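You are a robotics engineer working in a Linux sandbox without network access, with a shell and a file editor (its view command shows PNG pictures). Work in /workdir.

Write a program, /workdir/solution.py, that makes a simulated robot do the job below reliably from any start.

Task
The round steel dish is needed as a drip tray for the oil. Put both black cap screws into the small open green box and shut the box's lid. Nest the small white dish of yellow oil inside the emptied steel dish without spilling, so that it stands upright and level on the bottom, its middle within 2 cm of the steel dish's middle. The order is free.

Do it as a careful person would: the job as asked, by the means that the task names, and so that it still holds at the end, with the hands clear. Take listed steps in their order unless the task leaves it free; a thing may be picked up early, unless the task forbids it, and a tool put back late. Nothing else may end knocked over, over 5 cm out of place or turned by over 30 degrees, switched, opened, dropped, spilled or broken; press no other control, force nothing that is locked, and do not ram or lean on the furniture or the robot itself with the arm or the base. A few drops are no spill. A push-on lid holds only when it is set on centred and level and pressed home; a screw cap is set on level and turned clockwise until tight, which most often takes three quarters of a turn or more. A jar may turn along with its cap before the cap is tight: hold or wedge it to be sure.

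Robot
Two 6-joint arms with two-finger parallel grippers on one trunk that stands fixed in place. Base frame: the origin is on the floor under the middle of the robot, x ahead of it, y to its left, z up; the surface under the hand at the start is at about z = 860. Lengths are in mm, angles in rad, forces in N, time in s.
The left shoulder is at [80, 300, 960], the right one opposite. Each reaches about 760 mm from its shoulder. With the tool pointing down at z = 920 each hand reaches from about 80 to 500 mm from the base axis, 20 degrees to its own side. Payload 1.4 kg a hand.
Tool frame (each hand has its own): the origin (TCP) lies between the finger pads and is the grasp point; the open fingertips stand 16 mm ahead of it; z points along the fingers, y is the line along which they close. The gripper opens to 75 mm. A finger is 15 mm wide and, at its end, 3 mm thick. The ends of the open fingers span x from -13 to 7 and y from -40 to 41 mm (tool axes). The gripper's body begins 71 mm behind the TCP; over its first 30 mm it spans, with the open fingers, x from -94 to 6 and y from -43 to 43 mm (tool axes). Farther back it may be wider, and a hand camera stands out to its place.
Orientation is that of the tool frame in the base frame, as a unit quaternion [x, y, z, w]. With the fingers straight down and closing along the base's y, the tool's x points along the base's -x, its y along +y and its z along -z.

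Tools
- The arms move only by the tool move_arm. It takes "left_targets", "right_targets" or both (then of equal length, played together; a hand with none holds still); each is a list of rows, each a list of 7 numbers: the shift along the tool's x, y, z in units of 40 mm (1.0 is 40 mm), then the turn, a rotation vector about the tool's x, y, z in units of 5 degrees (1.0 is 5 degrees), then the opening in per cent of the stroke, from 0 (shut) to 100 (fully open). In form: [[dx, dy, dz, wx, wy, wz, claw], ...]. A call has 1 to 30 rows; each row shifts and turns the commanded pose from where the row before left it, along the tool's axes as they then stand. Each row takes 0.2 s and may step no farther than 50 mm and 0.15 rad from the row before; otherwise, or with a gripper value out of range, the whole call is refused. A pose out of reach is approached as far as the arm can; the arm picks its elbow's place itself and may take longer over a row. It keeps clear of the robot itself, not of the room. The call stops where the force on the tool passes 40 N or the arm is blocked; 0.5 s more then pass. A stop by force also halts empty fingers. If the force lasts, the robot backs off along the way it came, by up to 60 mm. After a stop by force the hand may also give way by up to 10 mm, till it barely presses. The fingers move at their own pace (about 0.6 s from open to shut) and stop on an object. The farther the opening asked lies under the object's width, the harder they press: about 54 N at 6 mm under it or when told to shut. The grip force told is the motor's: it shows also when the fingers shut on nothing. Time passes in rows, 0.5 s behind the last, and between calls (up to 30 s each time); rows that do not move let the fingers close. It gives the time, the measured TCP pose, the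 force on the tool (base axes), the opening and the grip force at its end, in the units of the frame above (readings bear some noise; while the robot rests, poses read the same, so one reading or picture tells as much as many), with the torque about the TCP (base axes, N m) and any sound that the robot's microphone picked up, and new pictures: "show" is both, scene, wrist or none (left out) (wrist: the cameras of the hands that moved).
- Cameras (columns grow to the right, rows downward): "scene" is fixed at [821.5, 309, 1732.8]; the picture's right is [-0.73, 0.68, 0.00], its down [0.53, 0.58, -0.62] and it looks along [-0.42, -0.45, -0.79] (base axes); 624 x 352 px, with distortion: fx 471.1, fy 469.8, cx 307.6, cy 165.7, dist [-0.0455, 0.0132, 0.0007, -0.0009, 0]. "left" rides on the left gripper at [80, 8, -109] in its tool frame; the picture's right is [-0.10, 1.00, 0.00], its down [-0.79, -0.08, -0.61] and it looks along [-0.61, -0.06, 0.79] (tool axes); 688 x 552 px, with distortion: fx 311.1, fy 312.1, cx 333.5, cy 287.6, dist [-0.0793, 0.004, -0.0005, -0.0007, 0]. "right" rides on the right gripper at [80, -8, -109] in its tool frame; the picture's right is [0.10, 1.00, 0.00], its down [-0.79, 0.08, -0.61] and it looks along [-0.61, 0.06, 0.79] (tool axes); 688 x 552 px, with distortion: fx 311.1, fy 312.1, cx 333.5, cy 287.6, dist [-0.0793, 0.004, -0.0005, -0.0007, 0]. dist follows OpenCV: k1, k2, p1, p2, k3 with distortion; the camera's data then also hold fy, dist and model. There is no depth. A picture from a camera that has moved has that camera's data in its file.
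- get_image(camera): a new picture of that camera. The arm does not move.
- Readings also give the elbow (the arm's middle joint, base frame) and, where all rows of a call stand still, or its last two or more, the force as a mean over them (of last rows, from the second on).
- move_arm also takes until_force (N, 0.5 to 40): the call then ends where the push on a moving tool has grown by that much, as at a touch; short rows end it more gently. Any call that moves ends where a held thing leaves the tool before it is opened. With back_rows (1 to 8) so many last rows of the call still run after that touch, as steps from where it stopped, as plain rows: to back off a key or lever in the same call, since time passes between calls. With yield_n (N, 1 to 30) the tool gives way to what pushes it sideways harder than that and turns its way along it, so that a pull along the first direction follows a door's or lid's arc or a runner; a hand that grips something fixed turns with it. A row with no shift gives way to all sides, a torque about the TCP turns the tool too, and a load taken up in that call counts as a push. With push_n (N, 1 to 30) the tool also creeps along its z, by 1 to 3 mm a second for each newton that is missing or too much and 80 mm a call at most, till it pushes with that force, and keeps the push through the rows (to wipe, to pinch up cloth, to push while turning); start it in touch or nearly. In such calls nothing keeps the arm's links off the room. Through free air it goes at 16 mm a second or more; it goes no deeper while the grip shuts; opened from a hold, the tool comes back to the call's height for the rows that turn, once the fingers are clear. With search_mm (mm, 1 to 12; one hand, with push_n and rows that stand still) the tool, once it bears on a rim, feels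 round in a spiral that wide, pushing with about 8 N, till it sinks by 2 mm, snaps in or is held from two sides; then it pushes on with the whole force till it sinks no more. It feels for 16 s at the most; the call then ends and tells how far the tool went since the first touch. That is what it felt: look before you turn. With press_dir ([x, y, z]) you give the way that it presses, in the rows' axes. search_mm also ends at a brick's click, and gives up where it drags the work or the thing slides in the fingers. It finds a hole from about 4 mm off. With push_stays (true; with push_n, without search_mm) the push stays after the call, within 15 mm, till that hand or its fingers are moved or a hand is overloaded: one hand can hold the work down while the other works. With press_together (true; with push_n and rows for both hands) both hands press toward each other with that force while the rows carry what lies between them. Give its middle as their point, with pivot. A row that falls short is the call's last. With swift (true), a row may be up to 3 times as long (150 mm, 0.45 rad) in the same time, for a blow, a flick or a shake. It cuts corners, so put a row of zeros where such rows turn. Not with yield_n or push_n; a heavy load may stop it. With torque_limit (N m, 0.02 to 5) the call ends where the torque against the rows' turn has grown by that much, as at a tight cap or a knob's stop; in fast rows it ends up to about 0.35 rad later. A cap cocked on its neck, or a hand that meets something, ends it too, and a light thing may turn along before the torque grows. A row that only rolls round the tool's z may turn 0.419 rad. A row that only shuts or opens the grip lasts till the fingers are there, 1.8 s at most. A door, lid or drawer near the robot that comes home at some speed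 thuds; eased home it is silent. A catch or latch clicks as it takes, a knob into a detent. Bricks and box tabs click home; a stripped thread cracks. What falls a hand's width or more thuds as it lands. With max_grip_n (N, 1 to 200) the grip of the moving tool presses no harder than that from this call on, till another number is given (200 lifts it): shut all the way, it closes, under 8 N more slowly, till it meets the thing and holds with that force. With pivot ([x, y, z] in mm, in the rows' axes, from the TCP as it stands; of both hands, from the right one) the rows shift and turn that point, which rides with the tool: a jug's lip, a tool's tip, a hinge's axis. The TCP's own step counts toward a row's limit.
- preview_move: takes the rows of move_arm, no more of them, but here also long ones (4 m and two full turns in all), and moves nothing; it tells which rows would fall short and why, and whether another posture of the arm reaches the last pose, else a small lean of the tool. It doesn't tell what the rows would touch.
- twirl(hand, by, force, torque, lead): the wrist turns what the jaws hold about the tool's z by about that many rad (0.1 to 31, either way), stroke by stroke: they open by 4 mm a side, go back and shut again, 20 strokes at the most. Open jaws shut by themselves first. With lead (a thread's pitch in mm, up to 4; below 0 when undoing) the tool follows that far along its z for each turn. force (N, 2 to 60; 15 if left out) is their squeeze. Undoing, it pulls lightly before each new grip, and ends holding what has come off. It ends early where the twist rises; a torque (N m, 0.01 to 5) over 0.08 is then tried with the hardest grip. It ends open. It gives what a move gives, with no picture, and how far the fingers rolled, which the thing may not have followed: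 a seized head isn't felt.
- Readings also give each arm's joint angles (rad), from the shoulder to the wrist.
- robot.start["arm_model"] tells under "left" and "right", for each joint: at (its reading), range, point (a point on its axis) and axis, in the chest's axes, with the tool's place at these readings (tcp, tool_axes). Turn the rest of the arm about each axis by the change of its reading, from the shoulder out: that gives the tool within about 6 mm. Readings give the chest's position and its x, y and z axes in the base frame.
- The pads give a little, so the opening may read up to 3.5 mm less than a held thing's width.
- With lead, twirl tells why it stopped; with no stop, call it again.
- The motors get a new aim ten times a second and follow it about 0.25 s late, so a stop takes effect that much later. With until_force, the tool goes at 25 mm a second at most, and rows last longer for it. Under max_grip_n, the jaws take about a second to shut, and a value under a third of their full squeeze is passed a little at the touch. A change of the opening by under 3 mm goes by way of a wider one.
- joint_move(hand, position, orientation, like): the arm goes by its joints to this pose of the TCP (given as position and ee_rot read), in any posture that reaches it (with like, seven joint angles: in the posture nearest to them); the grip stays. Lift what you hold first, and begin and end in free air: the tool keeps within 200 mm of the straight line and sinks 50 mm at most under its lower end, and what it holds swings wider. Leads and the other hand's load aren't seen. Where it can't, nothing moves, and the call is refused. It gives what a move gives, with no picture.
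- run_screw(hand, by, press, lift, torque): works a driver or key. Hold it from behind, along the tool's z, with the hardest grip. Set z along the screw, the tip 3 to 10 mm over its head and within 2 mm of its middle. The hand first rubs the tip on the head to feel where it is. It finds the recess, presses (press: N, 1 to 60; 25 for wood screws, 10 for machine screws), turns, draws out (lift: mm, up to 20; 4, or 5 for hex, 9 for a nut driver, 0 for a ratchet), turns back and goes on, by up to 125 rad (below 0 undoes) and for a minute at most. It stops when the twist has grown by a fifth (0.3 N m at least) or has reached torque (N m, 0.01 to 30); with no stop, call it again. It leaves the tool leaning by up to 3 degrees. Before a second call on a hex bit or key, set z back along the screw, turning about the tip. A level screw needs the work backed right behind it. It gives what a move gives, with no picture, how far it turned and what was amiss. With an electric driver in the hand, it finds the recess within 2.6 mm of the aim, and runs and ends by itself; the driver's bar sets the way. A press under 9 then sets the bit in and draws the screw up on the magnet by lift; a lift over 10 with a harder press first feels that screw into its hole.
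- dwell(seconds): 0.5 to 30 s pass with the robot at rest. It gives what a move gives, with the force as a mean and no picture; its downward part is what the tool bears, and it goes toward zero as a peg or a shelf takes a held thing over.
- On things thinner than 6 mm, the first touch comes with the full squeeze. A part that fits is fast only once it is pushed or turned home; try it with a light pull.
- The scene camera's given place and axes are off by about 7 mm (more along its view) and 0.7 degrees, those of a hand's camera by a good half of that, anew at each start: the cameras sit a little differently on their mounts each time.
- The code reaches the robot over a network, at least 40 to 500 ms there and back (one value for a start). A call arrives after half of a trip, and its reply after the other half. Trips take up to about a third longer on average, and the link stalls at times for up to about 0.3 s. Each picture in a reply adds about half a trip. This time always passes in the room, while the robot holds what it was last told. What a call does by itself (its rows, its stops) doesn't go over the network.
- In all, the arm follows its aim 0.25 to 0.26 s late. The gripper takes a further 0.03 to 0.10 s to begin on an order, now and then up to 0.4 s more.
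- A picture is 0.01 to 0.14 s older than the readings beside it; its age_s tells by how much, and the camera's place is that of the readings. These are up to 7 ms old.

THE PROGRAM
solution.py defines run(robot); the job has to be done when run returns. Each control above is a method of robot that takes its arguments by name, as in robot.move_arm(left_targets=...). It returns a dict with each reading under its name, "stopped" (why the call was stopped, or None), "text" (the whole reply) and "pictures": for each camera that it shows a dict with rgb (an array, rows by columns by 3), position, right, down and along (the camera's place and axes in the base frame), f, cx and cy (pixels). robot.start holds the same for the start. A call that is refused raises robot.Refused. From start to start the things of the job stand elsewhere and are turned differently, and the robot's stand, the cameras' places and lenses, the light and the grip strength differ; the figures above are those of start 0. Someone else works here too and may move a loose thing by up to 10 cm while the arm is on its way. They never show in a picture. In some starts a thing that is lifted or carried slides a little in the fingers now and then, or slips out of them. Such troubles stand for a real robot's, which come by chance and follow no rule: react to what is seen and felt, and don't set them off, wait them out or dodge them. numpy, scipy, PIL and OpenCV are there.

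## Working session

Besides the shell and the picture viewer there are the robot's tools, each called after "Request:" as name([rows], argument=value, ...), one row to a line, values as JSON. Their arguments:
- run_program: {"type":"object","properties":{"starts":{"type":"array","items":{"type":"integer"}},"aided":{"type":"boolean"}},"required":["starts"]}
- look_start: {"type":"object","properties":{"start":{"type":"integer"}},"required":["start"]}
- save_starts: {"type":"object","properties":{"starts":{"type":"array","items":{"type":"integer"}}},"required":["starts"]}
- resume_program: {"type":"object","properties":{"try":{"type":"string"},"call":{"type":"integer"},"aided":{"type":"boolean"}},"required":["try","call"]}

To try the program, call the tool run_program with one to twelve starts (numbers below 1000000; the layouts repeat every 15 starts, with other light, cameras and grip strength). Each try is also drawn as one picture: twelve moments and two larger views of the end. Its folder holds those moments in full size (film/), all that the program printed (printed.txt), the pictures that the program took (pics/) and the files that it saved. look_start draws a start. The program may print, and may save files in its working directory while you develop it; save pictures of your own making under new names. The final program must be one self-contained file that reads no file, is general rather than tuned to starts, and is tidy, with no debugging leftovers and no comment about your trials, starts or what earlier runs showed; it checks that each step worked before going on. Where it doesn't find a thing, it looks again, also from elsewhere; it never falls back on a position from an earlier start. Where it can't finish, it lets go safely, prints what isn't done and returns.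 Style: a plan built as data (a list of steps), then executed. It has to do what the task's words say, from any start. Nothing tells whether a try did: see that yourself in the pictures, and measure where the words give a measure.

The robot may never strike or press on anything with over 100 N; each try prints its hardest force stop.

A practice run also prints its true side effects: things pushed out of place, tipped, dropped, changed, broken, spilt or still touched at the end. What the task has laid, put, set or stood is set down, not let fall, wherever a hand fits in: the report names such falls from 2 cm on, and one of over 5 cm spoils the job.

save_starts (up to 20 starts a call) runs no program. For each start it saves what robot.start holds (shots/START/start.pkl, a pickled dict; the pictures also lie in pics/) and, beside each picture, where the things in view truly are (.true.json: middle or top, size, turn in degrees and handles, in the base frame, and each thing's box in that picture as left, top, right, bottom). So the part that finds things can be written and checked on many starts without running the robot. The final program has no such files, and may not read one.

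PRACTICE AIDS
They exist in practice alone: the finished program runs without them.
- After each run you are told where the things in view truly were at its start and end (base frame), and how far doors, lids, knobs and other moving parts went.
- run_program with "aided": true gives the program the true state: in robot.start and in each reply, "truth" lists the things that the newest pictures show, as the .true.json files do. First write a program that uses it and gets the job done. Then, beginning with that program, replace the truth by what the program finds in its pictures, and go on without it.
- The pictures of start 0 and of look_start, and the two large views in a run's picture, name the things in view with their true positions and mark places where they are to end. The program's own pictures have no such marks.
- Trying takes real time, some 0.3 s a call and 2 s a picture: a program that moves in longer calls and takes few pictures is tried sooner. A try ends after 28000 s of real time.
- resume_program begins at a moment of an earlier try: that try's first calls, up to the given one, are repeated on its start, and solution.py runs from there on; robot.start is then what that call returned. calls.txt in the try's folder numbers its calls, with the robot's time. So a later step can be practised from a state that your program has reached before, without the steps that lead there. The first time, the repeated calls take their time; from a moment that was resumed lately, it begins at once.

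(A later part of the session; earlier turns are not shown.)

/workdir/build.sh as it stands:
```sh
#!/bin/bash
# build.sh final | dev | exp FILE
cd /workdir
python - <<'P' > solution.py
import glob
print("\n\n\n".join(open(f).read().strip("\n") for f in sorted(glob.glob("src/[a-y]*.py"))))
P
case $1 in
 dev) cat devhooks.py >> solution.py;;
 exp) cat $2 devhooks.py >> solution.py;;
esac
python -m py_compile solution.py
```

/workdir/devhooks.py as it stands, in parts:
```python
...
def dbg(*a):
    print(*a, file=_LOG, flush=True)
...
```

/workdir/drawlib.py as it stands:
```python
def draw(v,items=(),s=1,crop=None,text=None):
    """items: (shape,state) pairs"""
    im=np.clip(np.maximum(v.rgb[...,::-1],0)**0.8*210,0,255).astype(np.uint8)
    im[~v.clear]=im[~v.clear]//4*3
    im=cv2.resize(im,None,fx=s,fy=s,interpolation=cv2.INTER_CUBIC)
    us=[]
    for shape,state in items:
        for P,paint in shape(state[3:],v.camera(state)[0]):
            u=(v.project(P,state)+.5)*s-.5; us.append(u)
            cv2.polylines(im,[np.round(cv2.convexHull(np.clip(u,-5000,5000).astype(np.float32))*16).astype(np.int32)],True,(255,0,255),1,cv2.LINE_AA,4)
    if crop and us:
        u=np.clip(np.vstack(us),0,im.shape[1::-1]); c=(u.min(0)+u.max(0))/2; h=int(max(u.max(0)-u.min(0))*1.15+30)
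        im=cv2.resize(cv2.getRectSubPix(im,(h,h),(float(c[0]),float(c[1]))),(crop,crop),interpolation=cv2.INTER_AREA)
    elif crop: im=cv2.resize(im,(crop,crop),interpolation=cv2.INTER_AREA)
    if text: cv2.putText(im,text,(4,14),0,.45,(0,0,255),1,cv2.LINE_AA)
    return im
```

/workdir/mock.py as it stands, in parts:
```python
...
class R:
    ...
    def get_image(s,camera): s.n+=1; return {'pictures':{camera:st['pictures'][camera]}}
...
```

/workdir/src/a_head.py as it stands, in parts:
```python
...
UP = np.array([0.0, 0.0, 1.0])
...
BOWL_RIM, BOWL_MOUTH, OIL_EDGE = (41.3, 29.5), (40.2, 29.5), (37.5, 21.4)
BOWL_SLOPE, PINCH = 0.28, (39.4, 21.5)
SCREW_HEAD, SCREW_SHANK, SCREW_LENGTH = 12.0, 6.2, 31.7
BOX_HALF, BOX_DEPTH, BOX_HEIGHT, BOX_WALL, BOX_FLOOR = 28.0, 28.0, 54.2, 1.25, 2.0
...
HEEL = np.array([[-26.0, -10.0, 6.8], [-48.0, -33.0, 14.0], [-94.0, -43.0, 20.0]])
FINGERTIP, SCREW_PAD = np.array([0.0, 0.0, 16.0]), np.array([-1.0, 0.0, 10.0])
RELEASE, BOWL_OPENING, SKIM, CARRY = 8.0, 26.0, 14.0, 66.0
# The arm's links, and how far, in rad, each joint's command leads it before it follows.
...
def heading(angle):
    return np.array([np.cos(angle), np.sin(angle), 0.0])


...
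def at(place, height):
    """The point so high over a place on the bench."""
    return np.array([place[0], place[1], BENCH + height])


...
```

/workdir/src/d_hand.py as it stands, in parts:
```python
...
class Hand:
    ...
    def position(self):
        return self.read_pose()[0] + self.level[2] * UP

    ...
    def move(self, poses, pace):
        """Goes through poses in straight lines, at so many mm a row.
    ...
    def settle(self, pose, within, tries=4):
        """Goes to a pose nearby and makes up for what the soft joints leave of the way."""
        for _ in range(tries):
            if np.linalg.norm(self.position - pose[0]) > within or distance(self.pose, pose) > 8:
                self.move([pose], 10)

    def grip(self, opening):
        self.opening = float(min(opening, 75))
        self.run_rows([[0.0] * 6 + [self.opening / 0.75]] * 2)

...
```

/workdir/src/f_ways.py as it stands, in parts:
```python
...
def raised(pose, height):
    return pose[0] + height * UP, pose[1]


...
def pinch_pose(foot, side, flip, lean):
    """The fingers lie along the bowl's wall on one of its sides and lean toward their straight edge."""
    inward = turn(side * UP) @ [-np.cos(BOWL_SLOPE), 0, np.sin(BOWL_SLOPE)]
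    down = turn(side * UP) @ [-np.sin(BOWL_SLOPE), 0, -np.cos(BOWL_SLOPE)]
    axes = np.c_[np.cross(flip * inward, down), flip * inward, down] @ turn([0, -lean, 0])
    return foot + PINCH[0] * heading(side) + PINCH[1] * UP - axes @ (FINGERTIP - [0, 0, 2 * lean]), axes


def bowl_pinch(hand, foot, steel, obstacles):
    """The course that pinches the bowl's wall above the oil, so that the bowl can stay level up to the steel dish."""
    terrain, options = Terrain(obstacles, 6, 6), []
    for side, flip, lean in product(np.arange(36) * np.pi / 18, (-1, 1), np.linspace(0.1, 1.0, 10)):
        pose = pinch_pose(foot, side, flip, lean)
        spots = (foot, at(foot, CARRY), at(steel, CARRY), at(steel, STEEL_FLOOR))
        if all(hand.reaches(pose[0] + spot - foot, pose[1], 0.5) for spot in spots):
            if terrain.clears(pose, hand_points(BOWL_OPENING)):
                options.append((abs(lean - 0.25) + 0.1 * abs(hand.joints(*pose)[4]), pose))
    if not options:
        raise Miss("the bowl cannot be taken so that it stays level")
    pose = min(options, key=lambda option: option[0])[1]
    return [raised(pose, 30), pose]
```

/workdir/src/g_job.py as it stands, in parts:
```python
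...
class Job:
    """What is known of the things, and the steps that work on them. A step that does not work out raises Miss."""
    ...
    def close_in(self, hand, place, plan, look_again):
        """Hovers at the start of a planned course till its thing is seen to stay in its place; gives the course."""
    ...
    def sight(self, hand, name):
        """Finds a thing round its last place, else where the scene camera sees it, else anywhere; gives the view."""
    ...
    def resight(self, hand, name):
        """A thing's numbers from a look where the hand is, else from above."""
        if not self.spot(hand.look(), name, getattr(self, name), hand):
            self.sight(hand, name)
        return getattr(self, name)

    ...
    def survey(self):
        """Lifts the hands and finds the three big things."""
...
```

```bash
cd /workdir && cat e11.py devhooks.py dg.py && ls runs && cat runs/029*/printed.txt | head -80
```

```text
# experiment: pinch the bowl in several ways without lifting it
def run(robot):
    job = Job(robot); hand = job.left; hand.opening = BOWL_OPENING
    job.survey()
    for side, lean, dz in [(100, .8, 0), (100, .8, 4), (100, .8, 7), (100, .4, 0), (100, .4, 4), (70, .8, 0), (85, .8, 0), (115, .8, 0), (130, .8, 0), (100, .7, 0), (100, .8, 0)]:
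        try:
            job.sight(hand, 'bowl')
            def plan():
                poses = [pinch_pose(at(job.bowl, 0), np.radians(side), flip, lean) for flip in (-1, 1)]
                pose = raised(max(poses, key=lambda p: p[1][0, 2]), dz)
                return [raised(pose, 45), pose]
            _, pose = job.close_in(hand, job.bowl, plan, lambda: job.resight(hand, 'bowl'))
            hand.move([raised(pose, 13)], 6); hand.settle(raised(pose, 13), 3, 2)
            hand.move([pose], 4); hand.settle(pose, 2, 3)
            r0 = robot.get_image(camera='left'); b0 = [t for t in r0['truth'] if t['name'] == 'dish of linseed oil'][0]
            hand.grip(0)
            r = robot.get_image(camera='left'); b = [t for t in r['truth'] if t['name'] == 'dish of linseed oil'][0]
            cv2.imwrite(f'p{side}_{lean}_{dz}.png', r['pictures']['left']['rgb'][..., ::-1])
            dbg('PINCH', side, lean, dz, 'w', hand.width, 'in bowl frame', (side - b['yaw']) % 360, 'zerr %.1f' % (hand.position[2] - pose[0][2]), b0['centre'], b0['yaw'], b0['tilt'], '->', b['centre'], b['yaw'], b['tilt'])
            hand.grip(BOWL_OPENING); hand.move([raised(hand.pose, 30)], 8)
        except Miss as m:
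            dbg('PINCH', side, lean, dz, m)

# ---------------------------------------------------------------- DEV HOOKS (not in the final program)
import pickle as _pk, os as _os, traceback as _tb
exec(open('/workdir/drawlib.py').read())
np.set_printoptions(suppress=True, precision=1, linewidth=200, legacy='1.25')
_LOG = open('dbg.txt', 'w'); _N = [0]; _REC = []; _TRUTH = {}
def dbg(*a):
    print(*a, file=_LOG, flush=True)
class _Robot:
    def __init__(s, r):
        s._r = r; s.start = dict(r.start); s.start['pictures'] = {c: (r.start.get('pictures') or {}).get(c) or r.get_image(camera=c)['pictures'][c] for c in ('scene', 'left', 'right')}; s.Refused = r.Refused; s.n = 0; s.note(r.start)
    def note(s, reply):
        T = {}
        for t in reply.get('truth', []) or []:
            if 'centre' in t: T.setdefault(t['name'], []).append(t)
        _TRUTH.update(T); return T
    def __getattr__(s, k):
        f = getattr(s._r, k)
        def g(**kw):
            reply = f(**kw); s.n += 1; s.note(reply)
            if k == 'move_arm':
                for side in ('left', 'right'):
                    rows = kw.get(side + '_targets')
                    if rows:
                        txt = reply['text']; snd = [l for l in txt.split('\n') if 'sound' in l.lower() or 'heard' in l.lower()]
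                        dbg(f"#{s.n} t{reply['time_s']:.1f} {side[0]} {len(rows)}r {np.linalg.norm(np.array(rows)[:,:3].sum(0))*40:.1f}mm ->", np.array(reply[side + '_position']),
                            'F', np.array(reply[side + '_ft_force']), 'w', reply[side + '_grip_width'], reply['stopped'] or '', *snd)
            return reply
        return g
_look = Hand.look
def _look2(self, *a, **k):
    v = _look(self, *a, **k); _N[0] += 1; v.number = _N[0]
    _pk.dump(dict(rgb=v.rgb.astype(np.float16), clear=np.packbits(v.clear), **{k: getattr(v, k) for k in ('lens', 'eye', 'axes', 'pivot', 'close', 'level', 'level_spread')},
                  pose=self.read_pose(), width=self.width, side=self.side, truth=dict(_TRUTH)), open(f'v{_N[0]:02d}.pkl', 'wb'))
    cv2.imwrite(f'v{_N[0]:02d}.jpg', draw(v, text=f'{_N[0]}'))
    return v
Hand.look = _look2
def _show(v, items):
    n = getattr(v, 'number', 0); v.items = getattr(v, 'items', []) + items
    cv2.imwrite(f'v{n:02d}.jpg', draw(v, v.items, text=f'{n}'))
def _wrap(name, shape):
    f = globals()[name]
    def g(view, *a, **k):
        r = f(view, *a, **k); fits = r if isinstance(r, list) else [r] if r else []
        sh = shape(*a, **k)
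        dbg(f"  v{getattr(view, 'number', 0)} {name}", *[f"lv {np.degrees(x.state[:2])} {x.state[2]:.1f} n {x.state[3:5]} {np.degrees(x.state[5:])} m{x.match:.2f}/{x.count}" for x in fits] or ['NONE'])
        _show(view, [(sh, x.state) for x in fits])
        return r
    globals()[name] = g
_wrap('find_steel', lambda *a, **k: steel_shape); _wrap('find_bowl', lambda *a, **k: bowl_shape); _wrap('find_box', lambda *a, **k: box_shape)
_find_screws = find_screws
def find_screws(view, floor, wanted, likely):
    r = _find_screws(view, floor, wanted, likely)
    dbg(f"  v{getattr(view, 'number', 0)} find_screws", *[f"lv {np.degrees(x.state[:2])} {x.state[2]:.1f} n {x.state[3:5]} {np.degrees(x.state[5:])} m{x.match:.2f}/{x.count} {s.rest.__name__}" for s in r for x in [s.fit]] or ['NONE'])
    _show(view, [((lambda n, e, s=s: screw_parts(s.foot, s.axis)), s.fit.state) for s in r])
    return r
def tr(*names):
    for n in names:
        for t in _TRUTH.get(n, []): dbg('   TRUE', n, t['centre'], t.get('yaw', ''), t.get('tilt', ''), t.get('now', ''))
def _short(x): return np.array2string(np.asarray(x), precision=1)
def _plan(name):
    f = globals()[name]
    def g(hand, *a, **k):
        c = f(hand, *a, **k); p, R = c[-1]
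        extra = ''
        if name == 'screw_seat': extra = 'fall %.1f' % (p[2] + (screw_points(*a[1]) @ R.T)[:, 2].min() - 862)
        dbg(' ', name, _short(p), 'tilt %.0f' % np.degrees(np.arccos(-R[2, 2])), 'q', _short(np.degrees(hand.joints(p, R)).round()), 'open', hand.opening, extra)
        return c
    globals()[name] = g
for _n in ('screw_grasp', 'screw_seat', 'lid_stroke', 'bowl_pinch'): _plan(_n)
_LAST = {}
_note = _Robot.note
def _note2(s, reply):
    T = _note(s, reply)
    for n in ('cap screw', 'cap screw box', 'cap screw box lid', 'dish of linseed oil', 'steel parts dish'):
        now = [(t['centre'], t.get('yaw', ''), t.get('tilt', ''), t.get('now', '')) for t in T.get(n, [])]
        for x in now:
            if x not in _LAST.get(n, []): dbg('   TRUE', n, *x)
        if now: _LAST[n] = (_LAST.get(n, []) + now)[-6:]
    return T
_Robot.note = _note2
def _say(name):
    f = getattr(Job, name)
    def g(self, *a):
        dbg('=====', name, *a); return f(self, *a)
    g.__name__ = name; setattr(Job, name, g)
for _n in ('find_loose_screw', 'pick_screw', 'seat_screw', 'pick_bowl', 'seat_bowl', 'check_bowl', 'regroup'): _say(_n)
_print = print
def print(*a, **k):
    _print(*a, **k)
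    if not k: _print('!!!!!', *a, file=_LOG, flush=True)
_run = run
def run(robot):
    try: _run(_Robot(robot))
    except Exception: dbg(_tb.format_exc()); raise
"""Compact digest of dev runs."""
import sys,glob,re,numpy as np
for d in sorted(sum((glob.glob('runs/'+a) for a in sys.argv[1:]),[]),key=lambda d:(d[:8],int(d.split('start')[1]))):
    L=open(d+'/dbg.txt').read().split('\n'); out=[]; phase=''; last={}; held=None; lastw={}; pend=None
    for i,l in enumerate(L):
        if l.startswith('====='): phase=l.split()[1]
        m=re.match(r'\s+TRUE (.*?) \[(.*?)\] *(\S*) *(\S*) *(\S*)',l)
        if m:
            n=m[1]; c=np.array(eval(m[2])); 
            if n=='cap screw':
                if c[2]>884 and c[2]!=890: held=(c,m[4])
                if phase in('pick_screw','find_loose_screw') and c[2]<891 and i>8 and 'w 3' in ''.join(x for x in L[i:i+4] if x.startswith('#'))+'w 3'*0: out.append(f'[screw {c[0]:.0f},{c[1]:.0f},{c[2]:.0f} t{m[4]}]')
                if phase=='seat_screw' and c[2]<884 and m[4] not in('0','1'): out.append(f'[inbox z{c[2]:.0f} t{m[4]}]')
            elif n=='cap screw box lid':
                a=float(m[3] or m[4] or m[5])
                if n in last and abs(a-last[n])>3: out.append(f'lid{a:.0f}')
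                if n not in last or abs(a-last[n])>3: last[n]=a
            elif n in('cap screw box','steel parts dish'):
                v=np.r_[c,float(m[3])]
                if n in last and (np.linalg.norm(v[:3]-last[n][:3])>5 or abs(v[3]-last[n][3])>5 or float(m[4])>3): out.append(f'[{n[-4:].strip()} {phase} d{np.linalg.norm(v[:3]-last[n][:3]):.0f} y{v[3]-last[n][3]:.0f} t{m[4]}]'); last[n]=v
                last.setdefault(n,v)
            elif n.startswith('dish'):
                if phase in('seat_bowl',): out.append(f'b{c[2]-875:.0f}/{m[4]}')
                elif n in last and np.linalg.norm(c-last[n])>6: out.append(f'[bowl {phase} d{np.linalg.norm(c-last[n]):.0f}]')
                last[n]=c
        m=re.match(r'#\d+ t\S+ (\w) (\d+)r (\S+)mm .* w (\S+)(.*)',l)
        if m:
            w=float(m[4])
            if m[3]=='0.0' and phase=='seat_screw' and w>lastw.get(m[1],0)+4 and held is not None: out.append(f'fall{held[0][2]-878:.0f}/t{held[1]}')
            if m[3]=='0.0' and phase.startswith('pick') and w<15: out.append(f'w{w}')
            if 'stopped' in m[5]: out.append('STOP'+m[5][:70])
            elif 'heard' in m[5]: out.append(m[5].split('heard:')[1].strip()[:20])
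            lastw[m[1]]=w
        if 'NONE' in l and not ('find_screws' in l): out.append(l.split()[0]+l.split()[1][4:]+'NONE')
        m=re.match(r'\s+(screw_grasp|screw_seat|lid_stroke|bowl_pinch) .* tilt (\d+)(.*fall (\S+))?',l)
        if m: out.append('|'+{'screw_grasp':'G','screw_seat':'S','lid_stroke':'L','bowl_pinch':'P'}[m[1]]+m[2]+(f'f{float(m[4]):.0f}' if m[4] else ''))
        if l.startswith('!!!!!') and 'job is done' not in l: out.append('<<'+l[6:]+'>>')
        if l.startswith('Traceback'): out.append('CRASH')
    print(d[5:],' '.join(out))
002_start0
003_start13
004_start1
004_start12
004_start2
004_start3
004_start4
004_start5
004_start6
004_start7
004_start8
004_start9
005_start0
006_start0
007_start0
007_start2
007_start4
008_start0
009_start8
010_start8
011_start8
012_start8
013_start0
013_start8
014_start0
015_start8
016_start3
016_start8
017_start10
017_start12
017_start2
017_start4
017_start6
017_start9
018_start9
019_start9
020_start9
021_start105
021_start106
022_start107
022_start109
022_start110
022_start111
022_start112
022_start114
022_start116
022_start117
022_start118
022_start119
023_start120
023_start121
023_start122
023_start123
023_start125
023_start127
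024_start120
024_start121
024_start122
024_start123
024_start125
025_start125
026_start199
026_start200
026_start201
026_start202
026_start203
026_start204
026_start205
026_start206
026_start207
026_start208
026_start209
026_start210
027_start204
028_start204
029_start204
```

```bash
cd /workdir && cat src/b_view.py src/c_find.py
```

```text
# ---------------------------------------------------------------- shapes
# A shape turns a thing's numbers into convex parts, (corner points, paint), from the back to the front.

def finger_parts(width):
    parts = []
    for side in (-1, 1):
        cuts = [block((x0, x1), (side * width / 2, side * (width / 2 + thick)), (z,))
                for z, x0, x1, thick in FINGER]
        parts += [np.vstack(pair) for pair in zip(cuts, cuts[1:])]
    return parts


def seen_through(mouth, disc, eye):
    """The outline of as much of a disc as shows from the eye through the round mouth above it."""
    points = ring(*disc)
    through = points + (eye - points) * (mouth[1] - disc[1]) / max(eye[2] - disc[1], mouth[1] - disc[1] + 3)
    out = np.hypot(through[:, 0], through[:, 1]) / mouth[0]
    points[out > 1] = np.c_[through[:, :2] / out[:, None], np.full(len(out), mouth[1])][out > 1]
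    return points


def steel_shape(place, eye):
    foot = at(place, 0)
    return [(ring(*STEEL_RIM) + foot, "wall"),
            (seen_through(STEEL_MOUTH, STEEL_FLOOR_EDGE, eye - foot) + foot, "shine")]


def bowl_body(place, eye):
    foot = at(place, 0)
    return [(np.vstack([ring(*circle, 24) for circle in BOWL_WALL]) + foot, "glaze"),
            (seen_through(BOWL_MOUTH, OIL_EDGE, eye - foot) + foot, "oil")]


def bowl_shape(place, eye):
    foot = at(place, 0)
    return [(ring(*BOWL_RIM) + foot, "rim"), (seen_through(BOWL_MOUTH, OIL_EDGE, eye - foot) + foot, "oil")]


def screw_parts(foot, axis):
    """A screw by the middle of its head's face and the direction of its shank."""
    side = unit(np.cross(axis, [0.6, 0.7, 0.39]))
    axes = np.array([side, np.cross(axis, side), axis])
    head = np.vstack([ring(SCREW_HEAD, 0, 24), ring(SCREW_HEAD, 1, 24), ring(SCREW_SHANK, 7, 24)])
    shank = np.vstack([ring(SCREW_SHANK, 6, 24), ring(SCREW_SHANK, SCREW_LENGTH - 0.5, 24)])
    return [(points @ axes + foot, "black") for points in (head, shank)]


def on_head(numbers, floor):
    """Foot and axis of a screw that stands on a floor, by its x and y."""
    return at(numbers, floor), UP


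def on_tip(numbers, floor):
    return at(numbers, floor + SCREW_LENGTH), -UP


def on_side(numbers, floor):
    """Foot and axis of a screw that lies on a floor, by its x, y and heading."""
    return at(numbers, floor + SCREW_HEAD) - 10 * heading(numbers[2]), unit(heading(numbers[2]) - 0.18 * UP)


def box_frames(box):
    """Frames of the box (x along the hinge, y away from it) and of its lid (y from the hinge to the flap)."""
    foot, axes = at(box, 0), turn(box[2] * UP)
    return foot, axes, foot + axes @ [0, -BOX_DEPTH, BOX_HEIGHT + 0.5], axes @ turn([box[3], 0, 0])


def box_shape(box, eye):
    foot, axes, hinge, lid_axes = box_frames(box)
    across, along = np.array([-BOX_HALF, BOX_HALF]), np.array([-BOX_DEPTH, BOX_DEPTH])
    inset = np.array([BOX_WALL, -BOX_WALL])
    body = [(block(across, along, (0, BOX_HEIGHT)) @ axes.T + foot, "green"),
            (block(across + inset, along + inset, (BOX_HEIGHT,)) @ axes.T + foot, "card")]
    lid, label, flap = (points @ lid_axes.T + hinge for points in (
        block(across, (0, LID_LENGTH), (-0.5, 0.5)),
        block(across + 3 * inset, (3, LID_LENGTH - 3), (0.5,)),
        block((-FLAP_HALF, FLAP_HALF), (FLAP_AT,), (0, -FLAP_DEPTH))))
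    if (eye - hinge) @ lid_axes[:, 2] < 0:
        return body + [(lid, "card"), (flap, "green")]
    top = [(lid, "green"), (label, "label")]
    return body + [(flap, "green")] + top if box[3] > 0.2 else body + top


# ---------------------------------------------------------------- pictures

class View:
    """A picture, freed of distortion and colour cast, with the camera that took it.

    A state is the camera's level followed by a shape's numbers, of which the first two are its place."""
    BORDER = 40

    def __init__(self, picture):
        rgb = picture["rgb"]
        lens = np.array([[picture["f"], 0, picture["cx"]],
                         [0, picture.get("fy", picture["f"]), picture["cy"]], [0, 0, 1.0]])
        self.lens = lens + [[0, 0, self.BORDER], [0, 0, self.BORDER], [0, 0, 0]]
        size = (rgb.shape[1] + 2 * self.BORDER, rgb.shape[0] + 2 * self.BORDER)
        maps = cv2.initUndistortRectifyMap(lens, np.array(picture.get("dist", np.zeros(5)), float),
                                           None, self.lens, size, cv2.CV_32FC1)
        self.clear = cv2.remap(np.ones(rgb.shape[:2], np.uint8), *maps, cv2.INTER_NEAREST) > 0
        pixels = rgb[::4, ::4].reshape(-1, 3).astype(float)
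        light = pixels.sum(1)
        bright = pixels[(light >= np.percentile(light, 70)) & (light <= np.percentile(light, 92))]
        self.rgb = cv2.remap(rgb.astype(np.float32), *maps, cv2.INTER_CUBIC, borderMode=cv2.BORDER_REPLICATE)
        self.rgb /= np.maximum(np.median(bright, 0), 1).astype(np.float32)
        self.eye = self.pivot = np.array(picture["position"], float)
        self.axes = Rotation.from_matrix(np.array([picture[k] for k in ("right", "down", "along")]).T).as_matrix()
        self.close, self.level, self.level_spread = False, np.zeros(3), np.array([0.003, 0.003, 2.0])
        self.sort_paints()

    def sort_paints(self):
        """A paint's shade drops at its outline; its cover tells, from -1 to 1, whether a pixel has that paint."""
        red, green, blue = cv2.split(cv2.GaussianBlur(self.rgb, (0, 0), 0.6))
        grey = self.grey = (red + green + blue) / 3
        yellow = cv2.GaussianBlur((red + green) / 2 - blue, (0, 0), 0.6)
        self.shade = {"wall": -grey, "shine": grey, "black": -np.minimum(grey, 0.7), "oil": -blue,
                      "rim": red + 2 * np.clip(yellow, -0.02, 0.05),
                      "green": 3 * (green - red) - 0.5 * grey, "card": 2 * (red - green) - grey}
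        red, green, blue = np.log(np.maximum(cv2.split(cv2.GaussianBlur(self.rgb, (0, 0), 0.9)), 0) + 0.06)
        tests = {"green": [(green - red - 0.10) / 0.06, (green - blue) / 0.04],
                 "card": [(red - green - 0.08) / 0.06, (red - blue - 0.14) / 0.08, (0.75 - grey) / 0.1],
                 "oil": [(green - blue - 0.10) / 0.06, (0.06 + 0.15 * (green - blue) - (red - green)) / 0.04,
                         (red - green + 0.08) / 0.04, (grey - 0.3) / 0.1],
                 "glaze": [(yellow - 0.03) / 0.02, (grey - 0.45) / 0.1, (0.12 - green + blue) / 0.04],
                 "rust": [(red - blue - 0.10) / 0.06, (0.55 - red + blue) / 0.1, (red - green - 0.04) / 0.03,
                          (grey - 0.25) / 0.1],
                 "black": [(0.30 - grey) / 0.06, (0.16 - abs(red - blue)) / 0.06, (0.16 - abs(red - green)) / 0.06]}
        self.cover = {paint: np.clip(np.min(values, 0), -1, 1).astype(np.float32) for paint, values in tests.items()}

    def camera(self, level=None):
        """The camera's place and axes, put right by a level."""
        level = self.level if level is None else level
        lean = turn([level[0], level[1], 0])
        return self.pivot + lean @ (self.eye - self.pivot) + level[2] * UP, lean @ self.axes

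    def project(self, points, level=None):
        eye, axes = self.camera(level)
        rays = (points - eye) @ axes @ self.lens.T
        return rays[..., :2] / np.maximum(rays[..., 2:], 15.0)

    def locate(self, pixel, height):
        """Where the ray through a pixel meets a height over the bench."""
        eye, axes = self.camera()
        ray = axes @ np.linalg.solve(self.lens, [*pixel, 1.0])
        return eye + ray * (BENCH + height - eye[2]) / min(ray[2], -0.02)

    def sample(self, image, pixels):
        spots = np.ascontiguousarray(pixels, np.float32).reshape(-1, pixels.shape[-2], 2)
        smooth = image.dtype == np.float32
        values = cv2.remap(image if smooth else image.astype(np.uint8), spots, None,
                           cv2.INTER_LINEAR if smooth else cv2.INTER_NEAREST)
        return values.reshape(pixels.shape[:-1])

    def hide(self, parts, margin=4):
        mask = np.zeros(self.clear.shape, np.uint8)
        for points in parts:
            fill(mask, self.project(points), 1)
        self.clear = self.clear & (cv2.dilate(mask, np.ones((2 * margin + 1,) * 2, np.uint8)) == 0)

    def blobs(self, paint, height, least, most):
        """Places of the patches of a paint whose areas, in square mm, lie between two bounds; largest first."""
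        mask = ((self.cover[paint] > 0) & self.clear).astype(np.uint8)
        _, _, stats, middles = cv2.connectedComponentsWithStats(mask)
        found = []
        for area, middle in zip(stats[1:, cv2.CC_STAT_AREA], middles[1:]):
            if area > 8:
                place = self.locate(middle, height)
                size = area * (np.linalg.norm(place - self.eye) / self.lens[0, 0]) ** 2
                if least < size < most and in_workspace(place):
                    found.append((size, place[:2]))
        return [place for _, place in sorted(found, key=lambda item: -item[0])]

    def overlap(self, shape, state):
        """The summed cover of the pixels under a shape's parts, each for its own paint, and their number."""
        parts = shape(state[3:], self.camera(state)[0])
        outlines = [self.project(points, state) for points, _ in parts]
        corners = np.vstack(outlines)
        low = np.clip(corners.min(0), 0, np.array(self.clear.shape[::-1]) - 1).astype(int)
        high = np.clip(corners.max(0) + 2, low + 1, self.clear.shape[::-1]).astype(int)
        window = np.s_[low[1]:high[1], low[0]:high[0]]
        canvas = np.zeros(self.clear[window].shape, np.uint8)
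        paints = list({paint for _, paint in parts} & set(self.cover))
        for outline, (_, paint) in zip(outlines, parts):
            fill(canvas, outline - low, paints.index(paint) + 1 if paint in paints else 0)
        canvas *= self.clear[window]
        chosen = [self.cover[paint][window][canvas == index] for index, paint in enumerate(paints, 1)]
        return sum(c.sum() for c in chosen), sum(c.size for c in chosen)

    def moves(self, state):
        """Steps in a state: across the line of sight and, for a camera of doubtful level, along it and round it."""
        middle = at(state[3:], 25)
        ray = unit(middle - self.eye)
        side = unit(np.cross(ray, UP))
        ahead = np.cross(UP, side)
        if self.level_spread[2] < 3:
            steps = [np.r_[0, 0, 0, 8 * way[:2]] for way in (side, ahead)]
        else:
            steps = [np.r_[0, 0, -shift[2], shift[:2]] for shift in (8 * side, 8 * np.cross(ray, side), 12 * ray)]
            for lean in (0.06 * side, 0.06 * ahead) if self.level_spread[0] > 0.02 else ():
                swing = np.cross(lean, middle - self.pivot)
                steps.append(np.r_[lean[:2], -swing[2], swing[:2]])
        return [np.r_[step, np.zeros(len(state) - 5)] for step in steps]

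    def plausible(self, state):
        return np.all(abs(state[:3] - self.level) < 3 * self.level_spread)

    def climb(self, shape, state, steps=(), rounds=3):
        """Moves a shape, in ever smaller steps, till it covers its paints best; steps are for its further numbers."""
        moves = self.moves(state)[:5 if rounds > 3 else 3]
        moves += [np.r_[np.zeros(5), row] for row in np.diag(steps) if row.any()]
        best = self.overlap(shape, state)[0]
        for scale in 0.5 ** np.arange(rounds):
            for _ in range(8):
                before = best
                for move in moves:
                    for trial in (state + scale * move, state - scale * move):
                        value = self.overlap(shape, trial)[0] if self.plausible(trial) else best
                        if value > best:
                            best, state = value, trial
                            break
                if best == before:
                    break
        return best, state

    def outline(self, parts, level):
        """Visible spots on the parts' outlines: the corners between which they lie, where, normals and paints."""
        outlines = [self.project(points, level) for points, _ in parts]
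        canvas = np.zeros(self.clear.shape, np.uint8)
        for index, outline in enumerate(outlines, 1):
            fill(canvas, outline, index)
        paints = np.array([""] + [paint for _, paint in parts])
        corners, found, first = np.vstack(outlines), [], 0
        for index, outline in enumerate(outlines, 1):
            a = cv2.convexHull(outline.astype(np.float32), returnPoints=False)[:, 0] + first
            b, first = np.roll(a, -1), first + len(outline)
            ends = np.r_[0, np.cumsum(np.linalg.norm(corners[b] - corners[a], axis=1))]
            if paints[index] not in self.shade or ends[-1] < 8:
                continue
            run = np.arange(1, ends[-1], np.clip(ends[-1] / 120, 2.5, 50))
            side = np.searchsorted(ends, run) - 1
            share = (run - ends[side]) / np.diff(ends)[side]
            a, b = a[side], b[side]
            step = corners[b] - corners[a]
            spot, normal = corners[a] + share[:, None] * step, step[:, ::-1] * [1, -1] / np.diff(ends)[side, None]
            inner, outer = self.sample(canvas, spot - 1.5 * normal), self.sample(canvas, spot + 2.5 * normal)
            seen = (inner <= index) & (outer < index) & (paints[outer] != paints[index])
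            seen &= self.sample(self.clear, spot) > 0
            found.append([v[seen] for v in (a, b, share, normal, np.full(len(a), paints[index]))])
        return [np.concatenate(column) for column in zip(*found)] if found else [[]] * 5

    def gaps(self, spots, normal, paints, reach):
        """How far from each spot, along its normal, the picture has the edge, and how sure that is."""
        blur, offsets = max(reach / 4, 0.5), np.arange(-1.5 * reach - 3, 1.5 * reach + 3.1, 0.5)
        lines = spots[:, None] + offsets[:, None] * normal[:, None]
        profile = np.zeros(lines.shape[:2])
        for paint in set(paints):
            for slide in (-1, 0, 1):
                beside = lines + slide * normal[:, None, ::-1] * [1, -1]
                profile[paints == paint] += self.sample(self.shade[paint], beside[paints == paint]) / 3
        drop = -5 * np.hypot(blur, 1.1) * gaussian_filter1d(profile, 2 * blur, order=1, mode="nearest")
        drop[paints == "rim"] = -24 * gaussian_filter1d(profile[paints == "rim"], 2.4, order=2, mode="nearest")
        peak = np.zeros_like(drop)
        peak[:, 1:-1] = drop[:, 1:-1] * (drop[:, 1:-1] >= np.maximum(drop[:, :-2], drop[:, 2:]))
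        peak *= self.sample(self.clear, lines) * (abs(offsets) <= reach + 0.5)
        best = np.argmax(np.minimum(peak, 0.2 + 0.2 * peak) * np.exp(-0.7 * (offsets / reach) ** 2), 1)
        best, rows = np.clip(best, 1, len(offsets) - 2), np.arange(len(spots))
        before, top, after = (drop[rows, best + k] for k in (-1, 0, 1))
        fine = 0.25 * np.clip((after - before) / np.maximum(2 * top - before - after, 1e-6), -1, 1)
        return offsets[best] + fine, np.clip(peak[rows, best] / 0.08, 0, 1) ** 2

    def fit(self, shape, state, spread, reaches):
        """Moves a shape, and the camera's level, till its outline lies on the picture's edges."""
        prior, sigma = np.r_[self.level, state[3:]], np.r_[self.level_spread, spread]
        for reach in reaches:
            eye = self.camera(state)[0]
            a, b, share, normal, paints = self.outline(shape(state[3:], eye), state)
            if len(a) < 12:
                return Fit(state, 0.0, len(a))

            def spots(numbers):
                corners = self.project(np.vstack([points for points, _ in shape(numbers[3:], eye)]), numbers)
                return corners[a] + share[:, None] * (corners[b] - corners[a])

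            here = spots(state)
            gap, trust = self.gaps(here, normal, paints, reach)
            steps = np.diag(np.minimum(sigma, 1.0) * 1e-3)
            slope = np.array([((spots(state + s) - here) * normal).sum(1) / s.sum() for s in steps]).T
            slope[abs(slope * sigma) > 1e4] = 0
            change = np.zeros(len(state))
            for scale in (reach, reach / 2, reach / 3, reach / 3):
                weight = trust / (1 + ((gap - slope @ change) / scale) ** 2) ** 2 / (1.5 + scale) ** 2
                change = np.linalg.solve(slope.T @ (slope * weight[:, None]) + np.diag(sigma ** -2.0),
                                         slope.T @ (weight * gap) + (prior - state) / sigma ** 2)
            state = state + change
        return Fit(state, np.mean(trust * (abs(gap - slope @ change) < 1.2)) * self.plausible(state), len(a))

    def best_fit(self, shape, starts, spread, enough=0.9):
        """The best of the fits from some states and, while that matches poorly, from states around it."""
        def worth(fit):
            return fit.match ** 2 * fit.count

        reaches = (8, 6, 4, 3, 2, 2) if self.close else (3, 2, 2)
        best = max((self.fit(shape, start, spread, reaches) for start in starts), key=worth)
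        for _ in range(3 if self.close else 0):
            before = best
            for move in self.moves(best.state)[::-1]:
                for way in (0.6, -0.6):
                    if 0.25 < best.match < enough:
                        best = max(best, self.fit(shape, best.state + way * move, spread, reaches[1:]), key=worth)
            if worth(best) < 1.1 * worth(before):
                break
        return best


def in_workspace(place):
    return (place[..., 0] > 250) & (np.hypot(place[..., 0] - 60, abs(place[..., 1]) - 300) < 790)


def fill(canvas, outline, value):
    hull = cv2.convexHull(np.clip(outline, -4000, 4000).astype(np.float32))
    cv2.fillConvexPoly(canvas, np.round(hull * 16).astype(np.int32), int(value), shift=4)


# ---------------------------------------------------------------- finding the things
# Each finder gives the best fit of its thing, near a place if that is given, or None.

def find_steel(view, near=None):
    """The steel dish shows as a dark arc of wall between the bright bench and its own rusty floor."""
    light = np.log(np.maximum(cv2.GaussianBlur(view.grey, (0, 0), 1.0), 0) + 0.1)
    rust = cv2.GaussianBlur((view.cover["rust"] > 0).astype(np.float32), (0, 0), 1.5)

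    def likeness(places, level):
        feet = np.c_[places, np.full(len(places), BENCH)][:, None]
        away = feet - view.eye
        far = (ring(1, 0, 32) * away).sum(-1) > -0.1 * np.linalg.norm(away[..., :2], axis=-1)
        spots = [view.project(feet + ring(*circle, 32), level)
                 for circle in ((84, 41), (70, 27), (52, 12), (34, 12), (16, 12))]
        bench, wall, floor = (view.sample(light, spot) for spot in spots[:3])
        far &= (view.sample(view.clear, spots[0]) > 0) & (view.sample(view.clear, spots[1]) > 0)
        arc = np.clip((bench - wall) / 0.4, -0.5, 1) + 0.5 * np.clip((floor - wall) / 0.25, -1, 1) - (wall < -1.3)
        stains = view.sample(rust, np.concatenate(spots[3:], 1)).mean(1)
        return (arc * far).sum(1) / (far.sum(1) + 3) / 1.3 * np.clip(stains / 0.12, 0.6, 1)

    span = np.arange(-780, 781, 6.0)
    grid = np.stack(np.meshgrid(span + 600, span), -1).reshape(-1, 2)
    grid = grid[in_workspace(grid) & (True if near is None else apart(grid.T, near) < 170)]
    if not len(grid):
        return None
    starts = [np.r_[view.level, grid[np.argmax(likeness(grid, view.level))]]]
    if view.close:
        middle = at(starts[0][3:], 27)
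        ray = middle + 65 * unit((middle - view.eye) * [1, 1, 0]) - view.eye
        starts = [starts[0] + share * np.r_[0, 0, -ray[2], ray[:2]] for share in np.arange(-0.21, 0.22, 0.07)]
        starts += [np.r_[view.level, near[:2]]] if near is not None else []
        starts = [view.fit(steel_shape, start, [30, 30], (18, 14, 10)).state for start in starts]
    fit = view.best_fit(steel_shape, starts, [30, 30], 0.85)
    sure = fit.match > 0.55 if view.close else fit.match > 0.25 and likeness(fit.state[None, 3:], fit.state)[0] > 0.6
    return fit if sure and fit.count > 50 else None


def find_bowl(view, near=None):
    seeds = [seed for seed in view.blobs("oil", OIL_EDGE[1], 150, 9000) if near is None or apart(seed, near) < 170]
    rough = [view.climb(bowl_body, np.r_[view.level, seed], rounds=4) for seed in seeds[:4]]
    fits = [view.best_fit(bowl_shape, [state], [30, 30], 0.85) for score, state in rough if score > 0]
    for fit in sorted(fits, key=lambda fit: -fit.match):
        paint, area = view.overlap(bowl_body, fit.state)
        if fit.match > (0.6 if view.close else 0.35) and fit.count > 30 and paint > 0.1 * area:
            return fit
    return None


def find_box(view, near=None, angles=(2.1,)):
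    """The box's numbers are its place, its turn and its lid's angle; the lid is sought near each of the angles."""
    seeds = []
    for seed in view.blobs("green", BOX_HEIGHT / 2, 250, 14000):
        if (near is None or apart(seed, near) < 190) and all(apart(seed, other) > 70 for other in seeds):
            seeds.append(seed)

    def search(guesses):
        rough = sorted((view.climb(box_shape, np.r_[view.level, guess], [0.2, 0], 2) for guess in guesses),
                       key=lambda item: -item[0])
        starts = [view.climb(box_shape, state, [0.15, 0.2], 4)[1] for _, state in rough[:4]]
        fit = view.best_fit(box_shape, starts, [30, 30, 0.3, 0.3], 0.8)
        paint, area = view.overlap(box_shape, fit.state)
        sound = fit.match > 0.5 and fit.count > 25 and paint > 0.25 * area and -0.2 < fit.state[6] < 2.8
        return fit if sound else None

    fits = []
    if near is not None:
        fits.append(search([[*place, near[2], angle] for place in [near[:2]] + seeds[:1] for angle in angles]))
    if seeds and not any(fit and fit.match > 0.75 for fit in fits):
        fits.append(search([[*seed, yaw, angle] for seed in seeds[:3]
                            for yaw in np.arange(12) * np.pi / 6 for angle in angles]))
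    return max(filter(None, fits), key=lambda fit: fit.match, default=None)


def fit_screw(view, guesses, floor, rest):
    """The screw, resting in a given way on a floor, that explains the picture best."""
    def shape(numbers, eye):
        return screw_parts(*rest(numbers, floor))

    spread = [15, 15, 0.4][:len(guesses[0])]
    rough = sorted((view.climb(shape, np.r_[view.level, guess], spread[2:]) for guess in guesses),
                   key=lambda item: -item[0])
    fit = view.best_fit(shape, [state for _, state in rough[:2]], spread, 0.75)
    paint, area = view.overlap(shape, fit.state)
    sound = fit.match > 0.5 and fit.count > 13 and paint > 0.2 * area
    return Screw(*rest(fit.state[3:], floor), rest, fit, fit.match ** 2 * paint, sound)


def find_screws(view, floor, wanted, likely):
    """The screws on a floor, at places for which wanted is true; in doubt they rest in the likely way."""
    found, clear = [], view.clear
    for seed in [seed for seed in view.blobs("black", floor + 12, 90, 2200) if wanted(seed)][:5]:
        for _ in range(2):
            lying = fit_screw(view, [[*seed, yaw] for yaw in np.arange(6) * np.pi / 3], floor, on_side)
            standing = [fit_screw(view, [seed, lying.fit.state[3:5]], floor, rest) for rest in (on_head, on_tip)]
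            screw = max([lying, *standing], key=lambda screw: screw.score * (1.5 if screw.rest is likely else 1))
            if not (screw.sound and wanted(screw.foot)):
                break
            found.append(screw)
            view.hide([points for points, _ in screw_parts(screw.foot, screw.axis)], 2)
    view.clear = clear
    return found
```

```bash
cd /workdir && grep PINCH runs/029_start204/dbg.txt; python dg.py '022*' '024*' '017*' | sed 's/.*|P/P/' ; ls runs/029_start204 | head -50
```

```text
PINCH 100 0.8 0 w 6.3 in bowl frame 98.0 zerr -0.6 [610.0, 62.0, 875.0] 6.0 0 -> [608.0, 59.0, 877.0] 2.0 5
PINCH 100 0.8 4 w 3.5 in bowl frame 100.0 zerr 0.3 [608.0, 58.0, 875.0] 1.0 0 -> [608.0, 57.0, 876.0] 0.0 2
PINCH 100 0.8 7 w 2.8 in bowl frame 97.0 zerr -1.0 [608.0, 56.0, 875.0] 1.0 0 -> [609.0, 56.0, 876.0] 3.0 2
PINCH 100 0.4 0 w 1.8 in bowl frame 96.0 zerr 0.9 [609.0, 56.0, 875.0] 3.0 0 -> [610.0, 51.0, 875.0] 4.0 0
PINCH 100 0.4 4 w 1.8 in bowl frame 94.0 zerr -3.0 [610.0, 51.0, 875.0] 4.0 0 -> [611.0, 48.0, 875.0] 6.0 1
PINCH 70 0.8 0 w 8.4 in bowl frame 70.0 zerr 0.3 [611.0, 47.0, 875.0] 6.0 0 -> [610.0, 50.0, 876.0] 0.0 3
PINCH 85 0.8 0 w 4.2 in bowl frame 85.0 zerr 0.9 [610.0, 50.0, 875.0] 0.0 0 -> [610.0, 48.0, 877.0] 0.0 5
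PINCH 115 0.8 0 w 2.8 in bowl frame 119.0 zerr 2.8 [611.0, 52.0, 875.0] 0.0 0 -> [612.0, 48.0, 876.0] -4.0 4
PINCH 130 0.8 0 w 7.3 in bowl frame 137.0 zerr -1.6 [613.0, 49.0, 875.0] -3.0 0 -> [610.0, 48.0, 877.0] -7.0 5
PINCH 100 0.7 0 w 4.2 in bowl frame 105.0 zerr -0.2 [612.0, 48.0, 875.0] -6.0 0 -> [612.0, 47.0, 879.0] -5.0 10
PINCH 100 0.8 0 w 4.2 in bowl frame 106.0 zerr 0.7 [612.0, 45.0, 875.0] -5.0 0 -> [612.0, 44.0, 878.0] -6.0 8
P43 w3.4 b53/2 b62/1 b58/1 b60/1 b22/1 b15/1 b14/0
P43 w4.2 b55/1 b64/3 b59/5 b59/5 b28/6 b16/6 b14/0
P38 w2.2 b54/1 b58/4 b57/1 b62/0 b20/0 b14/1 b14/0
P48 w8.7 b47/4 b59/2 b63/2 b65/1 b32/2 b14/1 b14/0
P38 w2.7 b55/2 b54/4 b56/4 b60/1 b17/1 b15/2 b14/0
P38 w3.8 b54/2 b60/0 b55/1 b62/2 b16/2 b15/3 b14/0
P43 w3.0 b1/1 b8/0 b13/1 b13/1 b62/1 b67/2 b66/1 b21/1 b15/2 b14/0
P43 w4.3 b4/1 b9/1 b15/3 b12/1 b63/2 b68/2 b34/3 b15/3 b14/0
P43 w3.2 b1/3 b6/2 b10/2 b12/2 b63/2 b67/2 b28/2 b15/2 b14/0
P38 w2.7 b2/2 b11/1 b8/4 b56/4 b61/3 b65/5 b65/5 b56/3 b58/2 b19/2 b15/2 b14/0
P38 w3.9 b1/2 b7/2 b11/3 b10/3 b60/3 b65/4 b67/4 b22/3 b16/4 b14/0
P48 w6.8 b2/5 b7/5 b14/5 b18/5 b62/5 b64/5 b71/4 b71/5 b26/5 b16/5 b14/0
P20 w3.1 b5/2 b13/2 b12/2 b63/2 b63/2 b22/2 b15/2 b14/0
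P38 w4.0 b9/2 b10/2 b4/1 b9/2 b64/3 b66/3 b65/3 b20/3 b15/3 b14/0
P38 w3.4 b1/2 b6/1 b9/1 b11/2 b59/3 b68/3 b65/1 b20/1 b14/1 b14/0
P23 w3.4 b5/1 b11/1 b11/0 b63/0 b61/1 b65/1 b24/1 b14/1 b14/0
024_start120 |G29 w11.1 <<DROP 0.0 15 [528.2 -23.8 944.6]>> [screw 532,-27,890 t0] w0.0 <<stow_screw: the screw slipped out of the fingers>> |G29 w11.1 |S23f4 fall14/t17 |G34 w10.7 |S32f1 fall43/t2
024_start121 |G32 w10.9 <<DROP 0.35 70 [ 553.9 -147.7  996.5]>> thud w0.0 <<stow_screw: the screw slipped out of the fingers>> |G17 |G17 w11.2 |S26f11 [inbox z871 t100] fall10/t91 [inbox z870 t100] |G37 [screw 560,-47,890 t0] |G32 w11.2 |S32f2 [inbox z870 t100] [inbox z870 t100] [inbox z871 t100] fall13/t15 lid124
024_start122 |G37 w11.0 <<DROP 0.0 45 [580.2 -87.2 956.8]>> [screw 578,-80,890 t0] w0.0 <<stow_screw: the screw slipped out of the fingers>> |G34 w11.0 |S40f4 fall11/t13 |G43 w11.0 |S37f14 [box seat_screw d5 y-1 t0] [box seat_screw d6 y7 t0] fall13/t14
024_start123 |G26 w11.2 <<DROP 0.0 15 [528.  -78.1 939.5]>> [screw 528,-76,890 t0] w0.0 <<stow_screw: the screw slipped out of the fingers>> |G23 w10.9 |S37f2 fall9/t17 |G32 w11.2 |S23f4 fall11/t9
024_start125 |G32 [screw 551,-66,890 t0] |G29 w11.1 <<DROP 0.6 70 [ 541.8 -211.4  999.6]>> [screw 617,-169,876 t180] thud w0.0 <<stow_screw: the screw slipped out of the fingers>> |G32 <<stow_screw: the fingers did not get the screw>> |G32 <<stow_screw: the fingers did not get the screw>> |G32 <<stow_screw: the fingers did not get the screw>> |G32 <<stow_screw: the fingers did not get the screw>> |G32 <<stow_screw: the fingers did not get the screw>> <<Not done: first screw into the box; second screw into the box>>
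calls.txt
dbg.txt
film
film.png
p100_0.4_0.png
p100_0.4_4.png
p100_0.7_0.png
p100_0.8_0.png
p100_0.8_4.png
p100_0.8_7.png
p115_0.8_0.png
p130_0.8_0.png
p70_0.8_0.png
p85_0.8_0.png
pics
printed.txt
solution.py
v00.jpg
v01.jpg
v01.pkl
v02.jpg
v02.pkl
v03.jpg
v03.pkl
v04.jpg
v04.pkl
v05.jpg
v05.pkl
v06.jpg
v06.pkl
v07.jpg
v07.pkl
v08.jpg
v08.pkl
v09.jpg
v09.pkl
v10.jpg
v10.pkl
v11.jpg
v11.pkl
v12.jpg
v12.pkl
v13.jpg
v13.pkl
v14.jpg
v14.pkl
v15.jpg
v15.pkl
v16.jpg
v16.pkl
```

```bash
cd /workdir && python - <<'P'
import re
p='src/a_head.py'; s=open(p).read()
s=s.replace("BOWL_SLOPE, PINCH = 0.28, (39.4, 21.5)\n","BOWL_SLOPE = 0.28\n")
s=s.replace("FINGERTIP, SCREW_PAD = np.array([0.0, 0.0, 16.0]), np.array([-1.0, 0.0, 10.0])\n",
"FINGERTIP, SCREW_PAD, RIM_PAD = np.array([[0.0, 0.0, 16.0], [-1.0, 0.0, 10.0], [-1.0, 0.0, 8.5]])\n")
open(p,'w').write(s)
p='src/f_ways.py'; s=open(p).read()
s=s.replace("return foot + PINCH[0] * heading(side) + PINCH[1] * UP - axes @ (FINGERTIP - [0, 0, 2 * lean]), axes",
"return foot + BOWL_RIM[0] * heading(side) + BOWL_RIM[1] * UP - axes @ RIM_PAD, axes")
s=s.replace("return [raised(pose, 30), pose]","return [raised(pose, 45), pose]")
open(p,'w').write(s)
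P
cat > e12.py <<'P'

# experiment: pinch the bowl in several ways, lift it a little, set it down
def run(robot):
    job = Job(robot); hand = job.left; hand.opening = BOWL_OPENING
    job.survey()
    def truth():
        r = robot.get_image(camera='left'); return r, [t for t in r['truth'] if t['name'] == 'dish of linseed oil'][0]
    for side, lean, dz in [(100, .8, 0), (70, .8, 0), (85, .8, 0), (115, .8, 0), (130, .8, 0), (100, .7, 0), (100, .9, 0), (100, .8, 2.5), (100, .8, -2.5), (110, .8, 2.5), (90, .8, -2.5), (100, .5, 0), (100, .8, 0)]:
        try:
            job.sight(hand, 'bowl')
            def plan():
                poses = [pinch_pose(at(job.bowl, 0), np.radians(side), flip, lean) for flip in (-1, 1)]
                pose = raised(max(poses, key=lambda p: p[1][0, 2]), dz)
                return [raised(pose, 45), pose]
            _, pose = job.close_in(hand, job.bowl, plan, lambda: job.resight(hand, 'bowl'))
            hand.move([raised(pose, 13)], 6); hand.settle(raised(pose, 13), 3, 2)
            hand.move([pose], 4); hand.settle(pose, 2, 3)
            _, b0 = truth()
            hand.grip(0); w = hand.width; ze = hand.position[2] - pose[0][2]
            r, b = truth()
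            cv2.imwrite(f'p{side}_{lean}_{dz}.png', r['pictures']['left']['rgb'][..., ::-1])
            here = hand.pose; b1 = b
            if w < 5.5:
                hand.move([raised(here, 14)], 5); hand.settle(raised(here, 14), 5, 2); _, b1 = truth()
                w1 = hand.width
                hand.move([here], 4); hand.settle(here, 2, 2)
            dbg('PINCH', side, lean, dz, 'w', w, hand.width, 'frame', (side - b['yaw']) % 360, 'zerr %.1f' % ze, b0['centre'], b0['tilt'], '->', b['centre'], b['tilt'], '->', b1['centre'], b1['tilt'])
            hand.grip(BOWL_OPENING); hand.move([raised(hand.pose, 30)], 8)
        except Miss as m:
            dbg('PINCH', side, lean, dz, m)
P
./build.sh exp e12.py; grep -n "PINCH" src/*.py mock.py
```

```text
(no output)
```

Request:
resume_program(try="026_start204", call=68, aided=true)

```text
start 204: the program ran to its end; ended at 427 s after 269 calls; force stops 0; side effects: none; picture: runs/030_start204/film.png
truly, at the start (base frame, mm): cap screw middle [580.0, -75.0, 890.0], turned -90.0 degrees; cap screw box top [713.0, -343.0, 862.0], turned -89.0 degrees; cap screw middle [580.0, -125.0, 890.0], turned -90.0 degrees; cap screw box lid middle [670.0, -343.0, 941.0], turned to 120.0 degrees (shut 0.0, open 150.0); dish of linseed oil middle [610.0, 62.0, 875.0], turned 6.0 degrees; parts dish top [580.0, -100.0, 874.0], turned -90.0 degrees; steel parts dish middle [580.0, -100.0, 881.0], turned -90.0 degrees; cap screw box middle [713.0, -343.0, 887.0], turned -89.0 degrees; button middle [756.0, -450.0, 884.0], slid to -0.0 (shut 0.0, open 2.0); lock washer box lid middle [753.0, 149.0, 903.0], turned to -0.0 degrees (shut 0.0, open 150.0); lock washer box middle [755.0, 149.0, 881.0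], turned -100.0 degrees; wood moisture meter middle [775.0, -450.0, 872.0], turned -90.0 degrees
truly, at the end (base frame, mm): cap screw box top [712.0, -347.0, 862.0], turned -98.0 degrees; cap screw box lid middle [714.0, -347.0, 915.0], turned to -0.0 degrees (shut 0.0, open 150.0); dish of linseed oil middle [644.0, 62.0, 875.0], turned 49.0 degrees; parts dish top [580.0, -100.0, 874.0], turned -90.0 degrees; lock washer box lid middle [753.0, 149.0, 903.0], turned to -0.0 degrees (shut 0.0, open 150.0); lock washer box middle [755.0, 149.0, 881.0], turned -100.0 degrees; taper plug box lid middle [795.0, 44.0, 914.0], turned to -0.0 degrees (shut 0.0, open 150.0); taper plug box middle [793.0, 44.0, 887.0], turned -91.0 degrees; steel parts dish middle [580.0, -100.0, 881.0], turned -90.0 degrees; rusty cup brush middle [904.0, 148.0, 898.0], turned 160.0 degrees; screw bag middle [901.0, 267.0, 871.0], turned -90.0 degrees; stripping disc middle [928.0, 77.0, 905.0], turned -91.0 degrees; clamp lever middle [919.0, -20.0, 869.0], turned to -0.0 degrees (shut 0.0, open 40.0); clamp arm middle [924.0, -22.0, 894.0], turned to -0.0 degrees (shut 0.0, open 90.0); old file handle middle [949.0, 25.0, 878.0], turned -89.0 degrees; wire wheel middle [980.0, 135.0, 885.0], turned -89.0 degrees
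truly, parts that move: cap screw box lid turns from 0 (shut) to 150 (open) degrees: 120 at the start, -0 to 120 on the way, -0 at the end; button slides from 0 (shut) to 2 (open) mm: -0 at the start, -0 to -0 on the way, -0 at the end; lock washer box lid turns from 0 (shut) to 150 (open) degrees: -0 at the start, -0 to -0 on the way, -0 at the end; parts scale tare button slides from 0 (shut) to 2 (open) mm: -0 at the start, -0 to -0 on the way, -0 at the end; taper plug box lid turns from 0 (shut) to 150 (open) degrees: -0 at the start, -0 to -0 on the way, -0 at the end; clamp arm turns from 0 (shut) to 90 (open) degrees: -0 at the start, -0 to -0 on the way, -0 at the end; clamp lever turns from 0 (shut) to 40 (open) degrees: -0 at the start, -0 to -0 on the way, -0 at the end
```

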